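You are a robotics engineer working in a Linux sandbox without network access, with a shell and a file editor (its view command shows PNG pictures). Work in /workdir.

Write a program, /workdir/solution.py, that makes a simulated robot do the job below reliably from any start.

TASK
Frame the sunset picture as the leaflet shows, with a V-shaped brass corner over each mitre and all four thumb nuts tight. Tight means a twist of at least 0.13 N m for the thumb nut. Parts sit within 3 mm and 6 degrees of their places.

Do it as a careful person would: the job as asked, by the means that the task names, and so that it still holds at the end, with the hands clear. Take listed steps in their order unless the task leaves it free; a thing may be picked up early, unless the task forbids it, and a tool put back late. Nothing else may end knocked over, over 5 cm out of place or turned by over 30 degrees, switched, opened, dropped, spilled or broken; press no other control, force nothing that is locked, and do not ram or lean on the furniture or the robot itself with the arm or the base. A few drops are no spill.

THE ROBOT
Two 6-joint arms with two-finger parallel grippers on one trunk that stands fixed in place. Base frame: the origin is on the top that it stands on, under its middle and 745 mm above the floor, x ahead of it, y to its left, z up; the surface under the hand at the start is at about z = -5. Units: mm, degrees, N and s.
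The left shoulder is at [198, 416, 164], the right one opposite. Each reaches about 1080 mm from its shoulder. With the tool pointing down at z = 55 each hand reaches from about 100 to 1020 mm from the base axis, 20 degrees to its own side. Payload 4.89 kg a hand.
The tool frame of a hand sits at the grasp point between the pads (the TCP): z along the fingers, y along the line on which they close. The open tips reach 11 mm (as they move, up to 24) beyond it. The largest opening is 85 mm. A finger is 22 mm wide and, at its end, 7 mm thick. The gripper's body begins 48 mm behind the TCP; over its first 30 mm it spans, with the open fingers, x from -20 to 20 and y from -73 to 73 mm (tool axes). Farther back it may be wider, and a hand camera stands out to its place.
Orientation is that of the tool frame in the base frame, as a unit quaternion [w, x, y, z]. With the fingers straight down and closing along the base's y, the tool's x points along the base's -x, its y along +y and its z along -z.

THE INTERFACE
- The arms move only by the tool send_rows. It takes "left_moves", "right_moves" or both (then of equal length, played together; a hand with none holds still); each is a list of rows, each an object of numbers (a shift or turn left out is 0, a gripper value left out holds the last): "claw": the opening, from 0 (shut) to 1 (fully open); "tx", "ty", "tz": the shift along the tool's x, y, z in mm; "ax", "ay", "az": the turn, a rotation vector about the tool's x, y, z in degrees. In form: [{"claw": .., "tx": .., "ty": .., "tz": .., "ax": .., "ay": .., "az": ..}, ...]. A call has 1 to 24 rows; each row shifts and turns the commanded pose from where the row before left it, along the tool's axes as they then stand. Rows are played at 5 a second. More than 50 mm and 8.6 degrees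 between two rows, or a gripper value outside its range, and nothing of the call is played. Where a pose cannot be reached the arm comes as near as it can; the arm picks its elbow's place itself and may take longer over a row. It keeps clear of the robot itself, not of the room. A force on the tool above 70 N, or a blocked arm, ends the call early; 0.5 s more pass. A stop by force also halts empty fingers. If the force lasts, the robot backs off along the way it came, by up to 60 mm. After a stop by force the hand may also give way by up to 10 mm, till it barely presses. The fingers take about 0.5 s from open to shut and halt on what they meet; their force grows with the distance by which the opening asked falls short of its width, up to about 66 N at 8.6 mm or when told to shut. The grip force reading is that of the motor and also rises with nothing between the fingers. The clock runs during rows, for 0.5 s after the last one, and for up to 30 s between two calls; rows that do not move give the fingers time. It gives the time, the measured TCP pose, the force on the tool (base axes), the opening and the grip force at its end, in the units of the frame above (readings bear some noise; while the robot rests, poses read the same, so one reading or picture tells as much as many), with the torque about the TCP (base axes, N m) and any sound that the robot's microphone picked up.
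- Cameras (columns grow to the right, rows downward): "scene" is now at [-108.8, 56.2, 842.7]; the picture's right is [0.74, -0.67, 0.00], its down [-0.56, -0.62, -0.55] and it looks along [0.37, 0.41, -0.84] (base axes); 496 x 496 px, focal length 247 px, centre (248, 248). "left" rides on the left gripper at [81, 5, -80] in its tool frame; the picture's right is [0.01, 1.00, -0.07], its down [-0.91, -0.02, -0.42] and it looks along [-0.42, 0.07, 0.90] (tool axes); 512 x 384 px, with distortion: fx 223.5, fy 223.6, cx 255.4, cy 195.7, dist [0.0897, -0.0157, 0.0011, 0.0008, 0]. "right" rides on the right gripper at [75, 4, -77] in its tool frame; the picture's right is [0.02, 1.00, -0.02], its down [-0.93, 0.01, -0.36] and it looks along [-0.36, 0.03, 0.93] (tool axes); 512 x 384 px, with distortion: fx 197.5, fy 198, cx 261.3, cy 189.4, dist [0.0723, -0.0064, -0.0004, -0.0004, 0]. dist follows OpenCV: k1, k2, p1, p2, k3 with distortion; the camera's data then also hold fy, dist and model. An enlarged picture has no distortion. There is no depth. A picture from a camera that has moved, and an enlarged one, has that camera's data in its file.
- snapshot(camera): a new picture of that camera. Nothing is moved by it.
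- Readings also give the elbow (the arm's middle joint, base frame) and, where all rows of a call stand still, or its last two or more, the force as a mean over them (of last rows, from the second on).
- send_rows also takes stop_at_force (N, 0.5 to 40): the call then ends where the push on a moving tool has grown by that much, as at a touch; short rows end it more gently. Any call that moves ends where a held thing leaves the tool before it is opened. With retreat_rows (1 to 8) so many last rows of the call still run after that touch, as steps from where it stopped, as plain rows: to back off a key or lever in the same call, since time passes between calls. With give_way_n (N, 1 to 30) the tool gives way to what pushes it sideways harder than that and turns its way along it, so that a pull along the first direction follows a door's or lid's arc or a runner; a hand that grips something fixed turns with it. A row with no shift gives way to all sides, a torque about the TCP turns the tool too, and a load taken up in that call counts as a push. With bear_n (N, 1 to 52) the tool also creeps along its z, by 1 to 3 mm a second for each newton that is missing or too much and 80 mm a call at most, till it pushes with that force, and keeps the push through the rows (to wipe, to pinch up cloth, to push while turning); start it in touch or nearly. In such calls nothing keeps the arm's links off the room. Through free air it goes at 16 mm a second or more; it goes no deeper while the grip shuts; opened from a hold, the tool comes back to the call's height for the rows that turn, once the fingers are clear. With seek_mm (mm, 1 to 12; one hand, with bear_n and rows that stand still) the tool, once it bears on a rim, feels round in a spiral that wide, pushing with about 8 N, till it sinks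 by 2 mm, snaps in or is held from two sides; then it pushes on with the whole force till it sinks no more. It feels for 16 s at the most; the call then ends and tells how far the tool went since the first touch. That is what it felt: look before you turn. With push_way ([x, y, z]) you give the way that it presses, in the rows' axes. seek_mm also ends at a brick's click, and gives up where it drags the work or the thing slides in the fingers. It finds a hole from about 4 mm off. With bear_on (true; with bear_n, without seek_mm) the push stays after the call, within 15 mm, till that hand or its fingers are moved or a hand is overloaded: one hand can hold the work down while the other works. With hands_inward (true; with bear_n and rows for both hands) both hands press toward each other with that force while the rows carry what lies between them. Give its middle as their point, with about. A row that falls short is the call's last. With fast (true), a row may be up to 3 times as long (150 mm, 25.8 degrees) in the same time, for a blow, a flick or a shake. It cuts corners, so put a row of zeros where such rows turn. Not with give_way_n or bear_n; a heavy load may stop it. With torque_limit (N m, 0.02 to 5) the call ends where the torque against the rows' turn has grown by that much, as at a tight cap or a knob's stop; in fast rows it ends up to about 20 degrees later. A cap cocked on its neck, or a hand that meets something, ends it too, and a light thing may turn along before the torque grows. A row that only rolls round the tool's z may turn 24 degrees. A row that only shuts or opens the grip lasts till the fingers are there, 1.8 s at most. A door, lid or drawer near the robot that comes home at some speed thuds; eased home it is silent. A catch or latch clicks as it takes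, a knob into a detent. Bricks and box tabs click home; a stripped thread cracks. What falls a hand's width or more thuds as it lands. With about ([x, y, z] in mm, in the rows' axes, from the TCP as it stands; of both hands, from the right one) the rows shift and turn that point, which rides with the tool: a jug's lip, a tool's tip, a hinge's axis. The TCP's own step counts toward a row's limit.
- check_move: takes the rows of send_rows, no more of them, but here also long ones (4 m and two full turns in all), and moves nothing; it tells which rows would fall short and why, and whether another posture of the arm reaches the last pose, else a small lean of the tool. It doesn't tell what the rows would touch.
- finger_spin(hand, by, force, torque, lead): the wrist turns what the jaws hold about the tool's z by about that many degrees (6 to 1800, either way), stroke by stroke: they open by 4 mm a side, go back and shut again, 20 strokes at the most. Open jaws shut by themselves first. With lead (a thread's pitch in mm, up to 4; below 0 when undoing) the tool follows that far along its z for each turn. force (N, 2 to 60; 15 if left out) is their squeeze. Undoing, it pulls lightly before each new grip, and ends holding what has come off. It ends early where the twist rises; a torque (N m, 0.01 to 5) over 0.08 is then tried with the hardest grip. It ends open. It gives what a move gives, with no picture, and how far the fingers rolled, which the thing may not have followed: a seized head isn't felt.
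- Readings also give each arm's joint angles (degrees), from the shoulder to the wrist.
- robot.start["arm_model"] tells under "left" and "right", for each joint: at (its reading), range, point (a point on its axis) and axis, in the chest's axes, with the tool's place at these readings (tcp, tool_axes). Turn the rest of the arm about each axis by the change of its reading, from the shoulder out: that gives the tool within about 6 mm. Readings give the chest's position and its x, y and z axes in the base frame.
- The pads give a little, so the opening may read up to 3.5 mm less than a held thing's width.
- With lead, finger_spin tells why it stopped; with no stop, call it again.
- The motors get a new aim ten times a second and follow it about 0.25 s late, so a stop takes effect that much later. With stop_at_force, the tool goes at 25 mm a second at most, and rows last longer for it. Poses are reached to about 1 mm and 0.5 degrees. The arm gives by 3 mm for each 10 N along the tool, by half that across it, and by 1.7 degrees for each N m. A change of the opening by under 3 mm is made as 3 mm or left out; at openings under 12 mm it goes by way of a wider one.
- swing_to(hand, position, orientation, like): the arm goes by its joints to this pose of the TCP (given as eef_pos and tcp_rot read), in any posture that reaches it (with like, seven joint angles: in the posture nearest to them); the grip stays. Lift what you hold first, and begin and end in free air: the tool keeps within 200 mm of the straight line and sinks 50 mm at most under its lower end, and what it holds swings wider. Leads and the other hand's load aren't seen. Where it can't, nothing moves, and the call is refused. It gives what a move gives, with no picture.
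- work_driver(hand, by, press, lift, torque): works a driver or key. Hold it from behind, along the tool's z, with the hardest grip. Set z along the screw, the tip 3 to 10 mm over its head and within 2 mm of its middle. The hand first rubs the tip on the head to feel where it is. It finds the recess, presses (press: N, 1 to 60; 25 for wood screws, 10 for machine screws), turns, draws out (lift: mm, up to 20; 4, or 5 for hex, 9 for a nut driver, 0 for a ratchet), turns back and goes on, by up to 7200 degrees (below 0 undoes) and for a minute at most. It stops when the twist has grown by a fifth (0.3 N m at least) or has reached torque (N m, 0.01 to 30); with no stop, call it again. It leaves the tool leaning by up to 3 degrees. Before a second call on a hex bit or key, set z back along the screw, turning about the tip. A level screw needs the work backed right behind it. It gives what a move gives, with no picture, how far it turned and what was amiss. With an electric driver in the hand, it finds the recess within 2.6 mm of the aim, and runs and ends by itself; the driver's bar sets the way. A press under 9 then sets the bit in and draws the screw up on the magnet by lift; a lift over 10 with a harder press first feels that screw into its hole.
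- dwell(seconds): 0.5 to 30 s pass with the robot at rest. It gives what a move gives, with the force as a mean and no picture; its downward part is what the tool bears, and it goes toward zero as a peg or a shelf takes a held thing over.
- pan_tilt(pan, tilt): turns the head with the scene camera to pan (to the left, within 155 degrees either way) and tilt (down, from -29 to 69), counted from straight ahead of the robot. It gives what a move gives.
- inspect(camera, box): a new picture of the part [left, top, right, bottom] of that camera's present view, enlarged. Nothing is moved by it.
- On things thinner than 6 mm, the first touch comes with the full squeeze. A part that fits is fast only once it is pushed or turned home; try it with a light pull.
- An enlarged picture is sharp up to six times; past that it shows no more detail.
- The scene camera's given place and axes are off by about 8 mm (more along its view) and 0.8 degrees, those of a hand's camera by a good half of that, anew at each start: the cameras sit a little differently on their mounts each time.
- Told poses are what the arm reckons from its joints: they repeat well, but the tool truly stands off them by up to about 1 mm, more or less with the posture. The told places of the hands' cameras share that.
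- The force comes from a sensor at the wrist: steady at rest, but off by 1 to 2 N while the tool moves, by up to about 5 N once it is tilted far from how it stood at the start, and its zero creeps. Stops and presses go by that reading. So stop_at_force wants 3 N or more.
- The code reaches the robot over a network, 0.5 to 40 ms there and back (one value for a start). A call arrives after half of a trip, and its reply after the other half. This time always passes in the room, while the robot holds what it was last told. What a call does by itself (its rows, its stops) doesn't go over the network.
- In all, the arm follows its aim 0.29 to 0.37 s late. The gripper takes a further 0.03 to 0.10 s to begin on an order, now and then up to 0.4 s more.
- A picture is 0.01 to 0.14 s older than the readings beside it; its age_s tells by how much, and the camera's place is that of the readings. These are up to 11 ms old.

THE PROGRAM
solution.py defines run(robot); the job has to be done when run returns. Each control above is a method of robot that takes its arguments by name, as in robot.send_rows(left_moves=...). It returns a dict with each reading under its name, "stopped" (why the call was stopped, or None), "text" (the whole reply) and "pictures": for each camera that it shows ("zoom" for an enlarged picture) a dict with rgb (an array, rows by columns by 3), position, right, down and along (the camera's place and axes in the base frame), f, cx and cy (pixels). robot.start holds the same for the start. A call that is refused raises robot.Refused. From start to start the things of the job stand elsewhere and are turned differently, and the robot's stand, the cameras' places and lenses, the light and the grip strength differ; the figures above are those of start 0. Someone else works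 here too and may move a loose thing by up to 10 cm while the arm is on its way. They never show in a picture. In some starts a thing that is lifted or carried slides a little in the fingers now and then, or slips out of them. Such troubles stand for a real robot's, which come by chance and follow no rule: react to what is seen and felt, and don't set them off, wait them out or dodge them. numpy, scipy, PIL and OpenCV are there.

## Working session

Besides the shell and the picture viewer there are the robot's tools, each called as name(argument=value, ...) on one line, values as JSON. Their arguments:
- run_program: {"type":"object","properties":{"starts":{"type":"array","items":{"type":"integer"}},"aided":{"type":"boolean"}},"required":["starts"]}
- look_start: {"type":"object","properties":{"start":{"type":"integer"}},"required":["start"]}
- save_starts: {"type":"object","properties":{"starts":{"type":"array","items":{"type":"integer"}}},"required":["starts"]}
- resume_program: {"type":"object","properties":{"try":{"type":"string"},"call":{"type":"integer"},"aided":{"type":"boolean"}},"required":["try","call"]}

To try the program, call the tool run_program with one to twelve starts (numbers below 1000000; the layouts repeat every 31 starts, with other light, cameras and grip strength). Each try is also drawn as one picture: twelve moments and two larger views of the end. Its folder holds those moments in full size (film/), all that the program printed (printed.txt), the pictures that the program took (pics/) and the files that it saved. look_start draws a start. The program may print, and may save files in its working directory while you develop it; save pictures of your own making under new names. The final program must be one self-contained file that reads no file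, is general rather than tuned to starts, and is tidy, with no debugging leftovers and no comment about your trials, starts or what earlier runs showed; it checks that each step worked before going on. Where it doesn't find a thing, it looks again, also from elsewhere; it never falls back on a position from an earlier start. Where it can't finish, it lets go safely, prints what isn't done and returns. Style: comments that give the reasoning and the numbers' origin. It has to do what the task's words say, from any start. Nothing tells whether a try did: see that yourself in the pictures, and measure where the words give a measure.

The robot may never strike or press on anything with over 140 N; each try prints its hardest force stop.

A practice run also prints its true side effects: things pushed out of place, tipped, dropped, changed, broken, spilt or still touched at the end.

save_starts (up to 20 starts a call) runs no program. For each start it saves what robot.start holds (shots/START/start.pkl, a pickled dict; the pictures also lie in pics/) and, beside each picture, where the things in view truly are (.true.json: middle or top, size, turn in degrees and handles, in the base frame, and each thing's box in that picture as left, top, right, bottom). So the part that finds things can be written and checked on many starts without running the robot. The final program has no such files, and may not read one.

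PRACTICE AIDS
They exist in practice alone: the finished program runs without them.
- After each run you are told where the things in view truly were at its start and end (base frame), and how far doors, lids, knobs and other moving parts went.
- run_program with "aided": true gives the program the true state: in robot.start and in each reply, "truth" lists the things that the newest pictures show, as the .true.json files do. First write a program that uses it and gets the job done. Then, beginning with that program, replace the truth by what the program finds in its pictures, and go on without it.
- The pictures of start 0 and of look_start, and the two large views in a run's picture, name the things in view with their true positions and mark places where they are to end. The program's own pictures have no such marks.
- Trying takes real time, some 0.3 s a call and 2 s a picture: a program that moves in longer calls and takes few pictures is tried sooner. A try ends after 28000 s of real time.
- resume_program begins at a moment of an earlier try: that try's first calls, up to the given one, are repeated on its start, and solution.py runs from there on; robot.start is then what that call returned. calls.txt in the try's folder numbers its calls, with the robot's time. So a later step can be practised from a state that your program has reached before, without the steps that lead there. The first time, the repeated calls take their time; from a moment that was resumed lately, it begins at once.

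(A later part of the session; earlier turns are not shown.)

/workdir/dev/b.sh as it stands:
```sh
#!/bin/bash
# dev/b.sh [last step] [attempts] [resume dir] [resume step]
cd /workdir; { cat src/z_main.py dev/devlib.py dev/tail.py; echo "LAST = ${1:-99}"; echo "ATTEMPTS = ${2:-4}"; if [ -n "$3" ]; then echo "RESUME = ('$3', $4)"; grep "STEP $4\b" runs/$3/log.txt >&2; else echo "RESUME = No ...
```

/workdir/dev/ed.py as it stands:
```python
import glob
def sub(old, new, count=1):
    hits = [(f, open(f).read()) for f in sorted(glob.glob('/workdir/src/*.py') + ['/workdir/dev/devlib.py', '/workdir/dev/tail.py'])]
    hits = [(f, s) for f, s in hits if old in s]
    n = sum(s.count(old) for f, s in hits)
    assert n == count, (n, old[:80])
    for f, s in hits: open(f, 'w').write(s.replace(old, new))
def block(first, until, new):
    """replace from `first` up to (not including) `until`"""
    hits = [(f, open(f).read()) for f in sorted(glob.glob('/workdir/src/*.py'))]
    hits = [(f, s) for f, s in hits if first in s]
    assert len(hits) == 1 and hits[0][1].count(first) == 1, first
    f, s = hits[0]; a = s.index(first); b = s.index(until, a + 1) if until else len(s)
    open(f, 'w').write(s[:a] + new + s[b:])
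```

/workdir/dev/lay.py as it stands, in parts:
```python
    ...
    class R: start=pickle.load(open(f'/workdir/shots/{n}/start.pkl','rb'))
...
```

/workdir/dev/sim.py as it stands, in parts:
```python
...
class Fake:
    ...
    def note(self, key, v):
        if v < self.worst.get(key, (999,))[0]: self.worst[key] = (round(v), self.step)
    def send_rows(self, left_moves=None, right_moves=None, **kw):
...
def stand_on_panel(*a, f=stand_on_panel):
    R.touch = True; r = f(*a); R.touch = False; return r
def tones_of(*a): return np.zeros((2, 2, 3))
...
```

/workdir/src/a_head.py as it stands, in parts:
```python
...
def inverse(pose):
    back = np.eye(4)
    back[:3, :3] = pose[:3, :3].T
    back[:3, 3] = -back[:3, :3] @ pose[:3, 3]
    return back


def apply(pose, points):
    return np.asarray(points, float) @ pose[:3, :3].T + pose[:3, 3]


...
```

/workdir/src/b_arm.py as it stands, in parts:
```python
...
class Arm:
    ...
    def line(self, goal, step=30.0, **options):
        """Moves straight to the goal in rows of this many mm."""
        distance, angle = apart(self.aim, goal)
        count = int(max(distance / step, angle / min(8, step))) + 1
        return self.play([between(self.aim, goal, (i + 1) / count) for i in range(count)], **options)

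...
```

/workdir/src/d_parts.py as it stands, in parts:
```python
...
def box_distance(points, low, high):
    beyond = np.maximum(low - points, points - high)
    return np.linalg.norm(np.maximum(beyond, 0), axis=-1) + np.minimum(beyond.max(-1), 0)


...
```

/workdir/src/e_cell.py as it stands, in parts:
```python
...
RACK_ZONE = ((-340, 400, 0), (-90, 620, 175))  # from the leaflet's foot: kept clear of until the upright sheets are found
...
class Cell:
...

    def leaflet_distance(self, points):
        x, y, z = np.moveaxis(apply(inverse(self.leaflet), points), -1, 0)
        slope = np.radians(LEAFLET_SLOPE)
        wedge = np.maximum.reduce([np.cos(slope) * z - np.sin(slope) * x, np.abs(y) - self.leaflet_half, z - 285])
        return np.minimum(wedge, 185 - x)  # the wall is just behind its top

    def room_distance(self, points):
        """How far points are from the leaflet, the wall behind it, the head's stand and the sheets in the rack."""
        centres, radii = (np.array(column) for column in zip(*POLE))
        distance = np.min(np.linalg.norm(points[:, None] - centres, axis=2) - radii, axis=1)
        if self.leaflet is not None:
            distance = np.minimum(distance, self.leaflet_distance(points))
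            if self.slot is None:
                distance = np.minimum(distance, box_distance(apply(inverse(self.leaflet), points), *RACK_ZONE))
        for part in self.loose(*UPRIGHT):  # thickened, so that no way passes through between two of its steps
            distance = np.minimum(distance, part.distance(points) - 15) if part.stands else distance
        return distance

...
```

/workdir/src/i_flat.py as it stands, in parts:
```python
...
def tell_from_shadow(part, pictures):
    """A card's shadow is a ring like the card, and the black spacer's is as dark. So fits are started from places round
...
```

```bash
cd /workdir && python3 - <<'E'
exec(open('dev/ed.py').read())
sub('''    def leaflet_distance(self, points):
''','''    def leaflet_distance(self, points):
        if self.leaflet is None:
            return np.full(len(points), 999.0)
''')
sub('''        if self.leaflet is not None:
            distance = np.minimum(distance, self.leaflet_distance(points))
            if self.slot is None:
                distance = np.minimum(distance, box_distance(apply(inverse(self.leaflet), points), *RACK_ZONE))
''','''        distance = np.minimum(distance, self.leaflet_distance(points))
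        if self.leaflet is not None and self.slot is None:
            distance = np.minimum(distance, box_distance(apply(inverse(self.leaflet), points), *RACK_ZONE))
''')
E
sed -n 61,100p dev/sim.py | cut -c1-260; cat src/h_sheets.py
```

```text
def twist(*a): return True
class Map:
    def __init__(self, pictures, images, frame, half, step):
        self.points = ground_grid(frame, *(np.arange(-h, h, step) for h in half)); d = [p.distance(self.points, axes=2) for p in R.world.parts]
        d += [box_distance(self.points[..., :2] - a.chain.base[:2], -100, 100) for a in (R.world.left, R.world.right)]
        d += [box_distance(apply(inverse(lying(*t['centre'], t['yaw'])), self.points)[..., :2], -np.array(t['size'][:2]) / 2, np.array(t['size'][:2]) / 2) for t in R.world.things if any(w in t['name'] for w in ('rest', 'rack', 'leaflet'))]
        self.values = np.min(d, 0) > 0
_take_up, _tighten, _note = take_up, tighten, note_seated
def take_up(cell, arm, part, width, pose):
    R.width = width; R.world.parts.remove(min(R.world.loose(part.kind), key=lambda p: np.linalg.norm(p.centre - part.centre))); _take_up(cell, arm, part, width, pose); R.width = 0
def tighten(cell, nut): R.width = grip_width(nut); _tighten(cell, nut); R.width = 0
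def print(text):
    if 'Trouble' in text: R.troubles.append(R.step + text[text.index(':'):])
def dry(n, flip=0, last=99):
    global R, FLIP, cell
    FLIP = flip % 2; R = Fake(n); R.troubles, R.blind = [], []; t = time.time(); LOG.clear()
    a, b = R.world.loose('picture', 'pane'); R.rack = lying(*(a.centre + b.centre)[:2] / 2, R.world.table, yaw_of(a.pose))
    if flip // 2: a.kind, b.kind = b.kind, a.kind
    have = {k: len(R.world.loose(k)) for k in ORDER}; cell = Cell(R); missing = ''
    for i, step in enumerate(STEPS[:last]):
        R.step = str(i); k = step[2] if len(step) > 2 else 'nut' if 'nut' in step[0] else None
        if k and not R.world.loose(k): missing += k[0]; continue
        if not carry_out(cell, *step): R.troubles.append('FAILED'); break
    R.step = 'end'; carry_out(cell, 'x', lambda cell: cell.park(cell.working))
    plans = [l.split() for l in LOG if ' plan ' in l][1::2]
    builtins.print(n, f'{time.time() - t:.0f}s', R.rows // 5, *[f'{k}={v[0]}@{v[1]}' for k, v in R.worst.items()], ''.join(w[w.index('lean') - 1][0] + w[w.index('lean') + 1].strip('0')[:1] for w in plans),
                   [l.split('plans ')[1][2:].split(',')[0] for l in LOG if 'plans ' in l], 'slide' * any('slid' in l for l in LOG), missing and 'missing ' + missing, R.blind or '', list(dict.fromkeys(R.troubles)) or '', flush=True)
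if sys.argv[0].endswith('sim.py'):
    for n in sys.argv[1:]:
        try: dry(int(n) % 31, int(n) // 31)
        except Exception: builtins.print(n, traceback.format_exc()[-160:].replace("\n", " "))

# ---------------------------------------------------------------------------------------------------------------------
# Taking up, pressing home and letting go

BULGE = 105.0  # an arm's base overhangs what lies closer to its axis than this, so that has to be drawn out first


def nearest_spoke(cell, points):
    """The shortest of the level ways from a base's axis to one of these points."""
    return min(((point - arm.chain.base)[:2] for point in points for arm in (cell.left, cell.right)), key=np.linalg.norm)


def drawn_back(tool, height):
    """The tool drawn back along its axis till it is so much higher. A leaning hand thus gets in under an overhang."""
    return tool @ shift(z=height / tool[2, 2])


def take_up(cell, arm, part, width, pose):
    """Shuts the fingers on a part at this pose and lifts it. The pads give by up to 3.5 mm; empty ones shut to 1 mm."""
    def holds():
        return max(1.2, width - 3.5) < arm.opening < width + 2.5

    arm.grip(0)
    log('grip', part.kind, arm.opening, width)
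    if not holds():
        if part.kind == 'corner' and 2 < arm.opening < 6:  # they have stood it on edge, so they lay it over again
            arm.grip(13)
            arm.lower(shift(z=22) @ arm.aim @ shift(y=25), force=5)
        raise Trouble(f'the fingers missed the {part.kind}')
    arm.held, arm.hold, arm.source = part, inverse(pose) @ arm.aim, pose
    cell.parts.remove(part)
    spoke = nearest_spoke(cell, apply(arm.aim, np.r_[arm.load, [[-17, 0, 24], [17, 0, 24]]]))  # the tips, with a margin
    if np.linalg.norm(spoke) < BULGE:
        arm.rise(7)
        arm.line(shift(*BULGE * unit(spoke) - spoke, 3) @ arm.aim, 6)
    arm.rise(40)
    if not holds():
        raise Trouble(f'the {part.kind} slipped from the fingers')


def ease_home(arm, height, force):
    """Wiggles in growing circles until the tool gets under this height."""
    for radius in (0.4, 1.2, 2.2, 3.2):
        arm.wiggle(radius, force)
        log('wiggle', radius, arm.pose[2, 3] - height + 1.8, arm.force)
        if arm.pose[2, 3] < height:
            break


def note_seated(cell, part, seat):
    part.seat, part.pose = seat, cell.panel.pose @ seat
    cell.parts.append(part)


def fingertips(cell, places, yaws=(0, 90, 180, 270)):
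    """An arm, and its shut tool's poses with the tips' lowest edge at these places; no poses if they are out of reach.
    The tool takes the nearest of the turns that leaves the arm room, and leans from or toward the base if need be."""
    options = itertools.product((0, 15, -15, 30, -30), cell.arms)
    for lean, arm in sorted(options, key=lambda option: abs(option[0]) + 20 * (option[1] is not cell.working)):
        heading = turn('z', cell.heading(arm, places[0][:3, 3]))
        tilt, runs = heading @ turn('y', lean) @ inverse(heading), []
        for yaw in yaws:
            tool = tilt @ lying(0, 0, tip_reach(0), yaw_of(places[0]) + yaw) @ DOWN
            lowest = np.clip(-8 * tool[2, :2], -1, 1) * TIPS
            runs.append([shift(*place[:3, 3]) @ tool @ shift(*-lowest) for place in places])
        for tools in sorted(runs, key=lambda tools: apart(tools[0], arm.aim)[1]):
            if cell.ease(arm, [*tools, shift(z=50) @ tools[0]]) > 3:
                cell.change_to(arm)
                return arm, tools
    return cell.working, []


def feel(cell, place):
    """How much higher than this place the shut fingers touch something; not a number if it is out of reach."""
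    arm, tools = fingertips(cell, [place])
    if not tools:
        return np.nan
    cell.travel(arm, shift(z=38) @ tools[0], opening=0)
    arm.lower(shift(z=-6) @ tools[0], force=3)
    height = arm.pose[2, 3] - tools[0][2, 3]
    log('touch', height, round(tilt_of(tools[0])))
    arm.rise(40)
    return height


def feels_wrong(cell, place):
    """Whether the fingers touch more than 2 mm off this height, twice: the sensor's noise can end a touch early."""
    return all(abs(feel(cell, place)) > 2 for _ in range(2))


def check_sheet(cell, part, places):
    """Feels that a sheet lies flat between the pins. If it doesn't, it has to be taken up again."""
    tops = [part.pose @ shift(*place, THICKNESS[part.kind] * part.scale) for place in places]
    part.done = not any(feels_wrong(cell, top) for top in tops)
    if not part.done:
        raise cell.unseat(part, 'does not lie flat on the panel')


def let_go(cell, arm):
    """Puts what the hand still holds back where it was taken, or else straight down, and lifts the hand clear.
    What has slipped out is noted as lying under the hand, to be looked for from there."""
    arm.play([arm.aim] * 2)
    part = arm.held
    if part and arm.reading('grip_force') > 5 and arm.opening > 1.2:
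        try:
            cell.travel(arm, shift(z=42) @ arm.source @ arm.hold)
        except (NoWay, Blocked):
            print('There is no way back, so the part is set down here.')
        arm.lower(cell.raised(arm, shift(z=-500) @ arm.aim, -3))
    elif part:
        cell.astray.add(part.kind)
    if part:
        centre = apply(arm.pose, arm.load.mean(0))
        arm.held, part.pose = None, arm.source
        if part.kind not in THICKNESS:
            part.pose = lying(*part.pose[:3, 3], yaw_of(arm.pose @ inverse(arm.hold)))
        if part.kind not in UPRIGHT:
            part.pose = shift(*(centre - part.centre)[:2]) @ part.pose
        elif np.linalg.norm((centre - cell.slot)[:2]) > 60:  # any nearer, it may be back in its slot
            part.pose = lying(*centre[:2], cell.table, 0)
        cell.parts.insert(0, part)
    if arm.lowered:
        arm.grip(min(85, arm.opening + 10))
        arm.rise(50)


# ---------------------------------------------------------------------------------------------------------------------
# Picture and pane. They stand upright and can only be held by their top edge, but the gripper is too thick to lay them
# flat. So the foot is set down against the far pins, and the sheet is let down leaning on the lower finger.

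SLANT = 55.0  # degrees from the level; the wrist then stays well over the table
BITE = 18.0  # of the fingers over the top edge
OVERHANG = 58.0  # of the sheet's end toward the camera, which stands 75 to 81 out and so sees the foot's corner


def edge_grip(part, end, overhang=OVERHANG):
    """The tool's pose on a sheet's top (+y) edge, near its +x or -x end."""
    a, b = np.array(SHEET) * part.scale
    thickness = THICKNESS[part.kind] * part.scale
    return (shift(end * (a - overhang), b - BITE + tip_reach(thickness), thickness / 2)
            @ turn('x', 90) @ turn('z', 90 - 90 * end))


def turned_over(part):
    return part.pose @ shift(z=THICKNESS[part.kind] * part.scale) @ turn('y', 180)


def tipped(part, place, angle, gap):
    """A sheet's pose when it is tipped up about its -y edge, that edge being `gap` short of its place."""
    b = SHEET[1] * part.scale
    return place @ shift(y=gap - b) @ turn('x', angle) @ shift(y=b)


def shows_print(cell, picture, part):
    """Above zero if the sunset faces the camera: the warmth scatters by 0.25 or more over it, by 0.05 over its back."""
    inside = ground_grid(part.pose, np.arange(-70, 71, 5.0), np.arange(-45, 46, 5.0))
    values, seen = sample(picture, tones_of(cell, picture), inside)
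    return seen.mean() * (values[seen, 1].std() - 0.13) if seen.any() else 0


def look_at_picture(cell, arm):
    """Finds the upright picture anew from either side, and which side is printed."""
    if not cell.loose('picture'):
        take_stock(cell, survey(cell))
    part = cell.loose('picture')[0]
    top, yaw, pictures = apply(part.pose, [0, SHEET[1], 0]), yaw_of(part.pose), []
    for side in (-1, 1):
        yaws = sorted(yaw + np.array([0, 180]), key=lambda each: -np.cos(np.radians(each - yaw_of(arm.aim @ DOWN))))
        pictures += cell.view(arm, top + side * 85 * part.pose[:3, 2], 210,
                              directions_of([*yaws, yaw + 90 * side, yaw - 90 * side], (10, -10, 30, -30)))
    found = picture_candidates(cell, pictures, top)
    if not found or found[0][0] < 0.3 * trust(cell, 'picture', found[0][1]):
        raise cell.forget(part, 'is not where it seemed to be')
    log('picture', P(found[0][1]), found[0][0])
    note_picture(cell, found[0][1])
    part, printed, wood = cell.loose('picture')[0], 0, 0
    rack_top = part.pose @ shift(y=(RACK[2] - SLOT_FLOOR - SHEET[1]) * cell.scale) @ turn('x', 90)
    for picture in pictures:
        aside = apply(inverse(part.pose), picture.place)[2]
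        printed += aside * shows_print(cell, picture, part)
        beside = ground_grid(rack_top, np.arange(-35, 36, 5.0), np.sign(aside) * np.arange(29, 56, 2.0))
        values, seen = sample(picture, likeness(tones_of(cell, picture), TONES['pine'][0]), beside)
        wood += np.sign(aside) * np.mean(seen * (values - 0.4))  # the rack goes on only toward its second slot
    log('printed', printed, 'wood', wood)
    if abs(wood) > 0.3:
        cell.parts.remove(cell.loose('pane')[int(wood < 0)])
    if printed < 0:
        part.pose = turned_over(part)
    return part


def look_at_pane(cell):
    """The pane is found by the rack, which shows through it: it stands in the slot in which the picture did not."""
    s = cell.scale
    pictures = cell.view(cell.left, np.r_[cell.slot[:2], cell.table], 360)
    found = [(mark, pose) for mark, pose in candidates(cell, pictures, 'rack', cell.slot)
             if np.linalg.norm(pose[:2, 3] - cell.slot[:2]) < 90]
    if not found or found[0][0] < 0.08:
        raise Trouble('the rack is not in sight')
    log('rack', P(found[0][1]), found[0][0])
    slots = [found[0][1] @ shift(0, (side * SLOT_GAP + THICKNESS['pane']) / 2 * s, (SLOT_FLOOR + SHEET[1]) * s) @ turn('x', 90)
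             for side in (-1, 1)]
    part = Part('pane', max(slots, key=lambda pose: np.linalg.norm(pose[:3, 3] - cell.slot)), s)
    cell.parts = [other for other in cell.parts if other.kind != 'pane'] + [part]
    cell.choose_parking()
    return part


def tipping_way(part, place, bar):
    """A carried sheet's poses from upright to its slant. Upright, its foot is over the near or the far bar of the mount,
    or over the bare panel beside that, so that it shows against a plain ground."""
    inside = BAR['mount'] / (2 if part.kind == 'pane' else 1)
    first = (SHEET[1] + bar * (SHEET[1] - inside) + THICKNESS[part.kind] / 2) * part.scale
    return [shift(z=45) @ tipped(part, place, angle, gap) for angle, gap in np.linspace((90, first), (SLANT, 28), 7)]


def plan_sheet(cell, part, holds):
    """One of the ways to hold a sheet, the way round in which to lay it, and the bar over which to bring it. A hold is
    its ease and cost, the arm, the sheet's pose with the side that goes up, the end, and the tool's offset from there."""
    plans = []
    for hold, seat, bar in itertools.product(holds, seats_of(part.kind, part.scale)[0], (-1, 1)):
        taking, cost, arm, _, end, offset = hold[:6]
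        grip, place = edge_grip(part, end) @ offset, cell.panel.pose @ seat
        laying = [each @ grip for each in (*tipping_way(part, place, bar)[::2], tipped(part, place, SLANT, 3))]
        laying.append(shift(*(apply(place, [0, SHEET[1] * part.scale, 0]) - apply(laying[-1], [0, 0, 24]))) @ laying[-1])
        laying = [shift(*-35 * end * place[:3, 0]) @ laying[0], *laying, laying[-1] @ shift(z=-50)]
        eases = taking, cell.ease(arm, laying) if taking > 0 else 0
        if min(eases) > 0:
            plans.append((min(*eases, 15) + 0.01 * sum(eases) - cost - bar, hold[2:], seat, bar))
    log('plans', [(round(plan[0]), plan[1][2], plan[1][4:], plan[3]) for plan in best_first(plans)[:3]], len(plans))
    if not plans:
        raise Trouble(f'the {part.kind} cannot be brought to the panel')
    return best_first(plans)[cell.attempt // 2 % len(plans)][1:]


def take_from_rack(cell, arm, kind):
    part = look_at_picture(cell, arm) if kind == 'picture' else look_at_pane(cell)
    sides, holds = [part.pose] + [turned_over(part)] * (kind == 'pane'), []
    # A lean toward the sheet's end keeps the shoulder off a rack close by, or brings a far one within reach.
    for pose, end, lean in itertools.product(sides, (1, -1), (0, 15, 25)):
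        ease = cell.ease(arm, [shift(z=BITE + 25) @ pose @ edge_grip(part, end) @ turn('y', -lean)])
        holds.append((ease, lean / 3, arm, pose, end, turn('y', -lean)))
    (_, part.pose, end, offset), seat, bar = plan_sheet(cell, part, holds)
    tool = part.pose @ edge_grip(part, end) @ offset
    cell.travel(arm, shift(z=BITE + 25) @ tool, opening=30)
    if arm.lower(tool, force=5, step=5):
        raise Trouble(f'the fingers met something over the {kind}')
    take_up(cell, arm, part, THICKNESS[kind] * part.scale, part.pose)
    return end, offset, seat, bar


def foot_depth(part):
    """From the TCP to the foot of a held sheet."""
    return tip_reach(THICKNESS[part.kind]) - BITE + 2 * SHEET[1] * part.scale


def foot_corner(picture, tool, part):
    """How far from the tool's axis the held sheet's foot ends, or None if that doesn't show.

    The camera sees the sheet edge-on, as a wedge whose tip is this corner; the background there has to be plain."""
    xs, ys = OVERHANG + np.arange(-12, 24, 0.25), np.arange(-4, 4.1, 0.25)
    strips = cv2.blur(picture.colours(picture.project(ground_grid(tool @ shift(z=foot_depth(part)), xs, ys))[0]), (1, 9))[4:-4]
    slope = 4 * np.linalg.norm(gaussian_filter1d(strips, 2, axis=1, order=1), axis=2).max(0)  # grey levels a mm
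    least = max(7, 0.75 * slope.max())  # the grain reaches 5; nearer the hand, its shadow may cross the wedge
    peaks = np.flatnonzero((slope == maximum_filter(slope, 9)) & (slope > least))
    log('peaks', xs[peaks], slope[peaks], np.median(slope), slope.max())
    return xs[peaks[-1]] if len(peaks) else None


def finger_under(part, place, tool, opening, angle, gap, bite):
    """This slanted tool, shifted so that a tipped sheet's top edge rests on its lower pad, `bite` from the tip."""
    pose = inverse(place) @ tool
    edge = apply(tipped(part, np.eye(4), angle, gap), [0, SHEET[1] * part.scale, 0])
    way, normal = unit(pose[:3, 2] * [0, 1, 1]), pose[:3, 1] * np.sign(pose[2, 1])
    pose[1:3, 3] = (edge + (bite - tip_reach(opening)) * way + opening / 2 * normal)[1:]
    return place @ pose


def let_down(arm, part, place):
    """Opens the fingers and lowers the leaning sheet on the lower one, which then draws out from under it."""
    length, thickness = 2 * SHEET[1] * part.scale, THICKNESS[part.kind] * part.scale
    opening = 38.0  # the upper finger then clears the sheet when it lies flat
    tool_at = functools.partial(finger_under, part, place, arm.aim, opening)
    arm.held = None
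    arm.play([arm.aim] * 3, opening)
    first = SLANT - np.degrees((opening - thickness) / 2 / length)
    # On the way down the finger pushes the foot up to the far pins; the near edge passes the pins' tips at 10 degrees.
    steps = [*np.linspace((first, thickness, BITE - 2), (22, thickness, 12), 7)[1:], (22, 0, 12), (22, -3, 12), (21, -3, 12),
             (18, -2, 11), (15, -1, 10), (13, 0, 9), (11, 0, 8), (9, 0, 7), (7, 0, 6)]
    arm.play([tool_at(*step) for step in steps])
    arm.lower(tool_at(2, 0, 5), force=3)
    arm.play([shift(*(out * place[:3, 1] + [0, 0, 1])) @ arm.aim for out in range(0, 11, 2)])
    arm.line(arm.aim @ shift(z=-50))


def stand_on_panel(cell, arm, end, offset, seat, bar, squared):
    """Measures the panel and the held sheet, and lowers that onto its foot at a slant. Returns the pose meant for it."""
    part, s = arm.held, cell.scale
    for _ in range(3):
        cell.travel(arm, tipping_way(part, cell.panel.pose @ seat, bar)[0] @ shift(x=-35 * end) @ arm.hold)
        picture = cell.look(arm)
        if measure_panel(cell, [picture], cell.panel.pose, (4, 2.5, 1.5)):
            break
        find_panel_again(cell, arm)
    else:
        raise Trouble('the back panel cannot be measured')
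    corner = apply(arm.pose @ inverse(arm.hold), [end * SHEET[0] * s, -SHEET[1] * s, 0])
    overhang = foot_corner(cell.enlarge(arm, picture, corner, 25), arm.pose @ inverse(offset), part) or OVERHANG
    # The sheet was taken to within a few mm. If its foot is farther off, it has swung in the fingers, most likely outward.
    swing = 0 if squared else overhang - np.clip(overhang, OVERHANG - 4, OVERHANG + 1)
    arm.hold = edge_grip(part, end, overhang - swing) @ turn('y', -np.degrees(swing / foot_depth(part))) @ offset
    place = cell.panel.pose @ seat
    standing = tipped(part, place, SLANT, THICKNESS[part.kind] * s * np.sin(np.radians(SLANT)) + 1)
    arm.play([pose @ arm.hold for pose in tipping_way(part, place, bar)[1:]])
    arm.settle(standing @ shift(y=45) @ arm.hold)
    arm.lower(standing @ shift(y=-12) @ arm.hold, force=3)
    return standing


def square_up(cell, arm, end, offset, seat, bar):
    """Stands the held sheet upright on the panel, with its ends between pin and stud. It settles on its foot between the
    opened fingers and is then taken anew. Returns the tool's new offset."""
    part, place = arm.held, cell.panel.pose @ seat
    gap = SHEET[1] + bar * (SHEET[1] - BAR['spacer']) + THICKNESS[part.kind] / 2
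    tool = tipped(part, place, 90, gap * cell.scale) @ edge_grip(part, end)
    arm.line(shift(z=55) @ tool @ offset, 15)
    arm.lower(shift(z=-12) @ tool @ offset, force=3)
    early = max(0, (arm.pose - tool @ offset)[2, 3])
    # If it has swung, it stands on its far corner, and would drop out of open fingers. So it is pressed round about that.
    arm.lower(shift(*early * (0.8 * end * place[:3, 0] - [0, 0, 1])) @ arm.aim, force=15)
    log('square', early, (arm.pose - tool @ offset)[2, 3], arm.force)
    offset = shift(z=-offset[2, 3]) @ offset
    arm.grip(13)
    arm.hold = edge_grip(part, end) @ offset
    arm.lower(shift(z=(tool - arm.aim)[2, 3]) @ arm.aim, force=8)
    arm.grip(0)
    if arm.opening < 1.2:
        raise Slipped(f'the {part.kind} slipped from the fingers')
    arm.rise(45)
    return offset


def set_sheet_in(cell, arm, end, offset, seat, bar):
    """Lays the held sheet between the pins. If its foot touches early or late, it has slid or swung unseen."""
    part = arm.held
    for squared in range(4):
        standing = stand_on_panel(cell, arm, end, offset, seat, bar, squared)
        early = (inverse(standing) @ arm.pose @ inverse(arm.hold))[1, 3]
        log('foot short', early)
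        if abs(early) < (3.5, 5.5, 5.5, np.inf)[squared]:
            break
        arm.line(standing @ shift(y=55) @ arm.hold, 10)
        offset = square_up(cell, arm, end, offset, seat, bar)
    let_down(arm, part, cell.panel.pose @ seat)
    note_seated(cell, part, seat)


def lay_sheet(cell, kind):
    if not cell.seated(kind):
        cell.change_to(cell.left)  # the rack stands at the kit's left end
        in_rack = cell.attempt < 2 and all(part.stands for part in cell.loose(kind))
        fallen = None if in_rack else find_fallen_sheet(cell, kind)
        if not cell.seated(kind):
            plan = scoop_up(cell, fallen) if fallen else take_from_rack(cell, cell.left, kind)
            set_sheet_in(cell, cell.working, *plan)
    cell.choose_parking()
    check_sheet(cell, cell.seated(kind)[0], [(0, 30), (0, -30)])
```

```bash
cd /workdir && python3 - <<'E'
s=open('dev/sim.py').read()
s=s.replace("R.touch = True; r = f(*a); R.touch = False; return r","R.touch = True; r = f(*a); R.touch = False; a[1].line(r @ a[1].hold); return r\ndef tell_from_shadow(*a): pass")
open('dev/sim.py','w').write(s)
E
(timeout 550 python3 dev/sim.py 17 22 0 1 2 3 4 5 > dev/o1.txt 2>&1 &  timeout 550 python3 dev/sim.py 6 7 8 9 10 11 13 14 > dev/o2.txt 2>&1; wait); cat dev/o1.txt dev/o2.txt | cut -c1-250
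```

```text
17 17s 451 leaflet=11@0 sheet=83@1 arm=43@12 l1lllllllllll ['17', '17']  missing nn  
22 14s 499 leaflet=23@15 sheet=27@0 arm=71@0 ll1llllllrrrrr ['11', '16']  missing n  
0 75s 435 leaflet=51@16 sheet=178@4 arm=140@0 lllll1l1llllllll ['16', '16'] slide   
1 15s 501 leaflet=43@16 sheet=50@0 arm=82@0 llllllr3r1rrrrrr ['17', '17']    
2 18s 502 leaflet=31@2 sheet=44@2 arm=72@1 llllllllllllll ['16', '17']    
3 22s 483 leaflet=32@5 sheet=77@1 arm=77@1 llllllllllllll3 ['17', '17']    
4 25s 509 leaflet=29@18 sheet=39@1 arm=40@15 l1llllll1lllllll ['17', '17']    
5 22s 530 leaflet=35@17 sheet=85@1 arm=68@16 l1lllllr3r1rrrrrr ['17', '17']    
6 45s 596 leaflet=26@19 sheet=85@1 arm=57@end lllrrl1rrrrllll1 ['16', '15'] slide  ['1r', '1r'] 
7 17s 492 leaflet=49@2 sheet=40@1 arm=72@13 lllllll1llrrrrr ['17', '17']    
8 28s 562 leaflet=39@18 sheet=91@1 arm=59@19 llrrrrlllrrrrr ['17', '16'] slide  ['1r'] 
9 15s 521 leaflet=46@18 sheet=82@1 arm=79@9 lllllllllllllr ['17', '17']    
10 17s 525 leaflet=41@16 sheet=19@0 arm=25@9 lllll1ll1rrrrrrr ['16', '17']    
11 13s 456 leaflet=39@15 sheet=165@5 arm=175@0 lll1lll1llllllll1 ['17', '17'] slide   
13 127s 547 leaflet=53@9 sheet=161@4 arm=49@1 lll4lrll1lllllrr ['15', '15'] slide  ['1r', '1r'] 
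14 e', 'pane'); R.rack = lying(*(a.centre + b.centre)[:2] / 2, R.world.table, yaw_of(a.pose))     ^^^^ ValueError: not enough values to unpack (expected 2, got 1) 
```

```bash
cd /workdir && sed -i 's/self.worst\[key\] = (round(v), self.step)/self.worst[key] = (round(v), self.step + (f".{self.rows}" if self.step == "0" else ""))/' dev/sim.py && (timeout 550 python3 dev/sim.py 17 15 16 18 19 20 21 23 > dev/o1.txt 2>&1 &  timeout 550 python3 dev/sim.py 24 25 26 27 28 29 30 10 > dev/o2.txt 2>&1; wait); cat dev/o1.txt dev/o2.txt | cut -c1-250
```

```text
17 15s 451 leaflet=11@0.1 sheet=83@1 arm=43@12 l1lllllllllll ['17', '17']  missing nn  
15 20s 469 leaflet=23@7 sheet=76@1 arm=59@1 lllllllllrrrr ['17', '17']  missing n  
16 15s 397 leaflet=22@5 sheet=73@1 arm=68@10 llllll3r1rrr ['17', '17']  missing cnnn  
18 13s 442 leaflet=30@18 sheet=80@4 arm=77@12 lllllll1rrrrr ['17', '17']  missing cn  
19 16s 435 leaflet=43@17 sheet=41@1 arm=60@12 l1lllllllllll ['17', '17']  missing nn  
20 14s 451 leaflet=37@18 sheet=58@2 arm=60@12 lllllllllllll ['17', '17']  missing n  
21 31s 565 leaflet=22@17 sheet=86@5 arm=71@19 llrrlllllllll4r1 ['17', '17'] slide  ['1r'] 
23 18s 493 leaflet=40@1 sheet=82@1 arm=47@15 lllllll1lll3llll ['17', '17']    
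24 17s 478 leaflet=46@17 sheet=86@1 arm=55@16 l1llllllllrrrr ['17', '17']  missing n ['1r'] 
25 19s 507 leaflet=41@19 sheet=25@0.25 arm=82@0.90 llllllrrr1r4rrrr ['17', '17']    
26 22s 474 leaflet=38@2 sheet=78@1 arm=52@12 lllllll3llllll ['17', '17']  missing n ['1r'] 
27 15s 460 leaflet=25@17 sheet=38@1 arm=73@12 lllllllllllll ['17', '17']  missing n  
28 33s 536 leaflet=27@17 sheet=104@5 arm=55@12 llrrrrlllrrrr ['17', '16'] slide missing n  
29 17s 506 leaflet=63@0.8 sheet=74@1 arm=84@0.79 llrrrrr1rrr3rrrr ['17', '17']    
30 18s 513 leaflet=36@end sheet=24@0.23 arm=72@13 lllllll1lrr3rrrr ['16', '17']    
10 18s 525 leaflet=41@16 sheet=19@0.23 arm=25@9 lllll1ll1rrrrrrr ['16', '17']    
```

```bash
cd /workdir && dev/b.sh 99 9
```

```text
2855 solution.py
```

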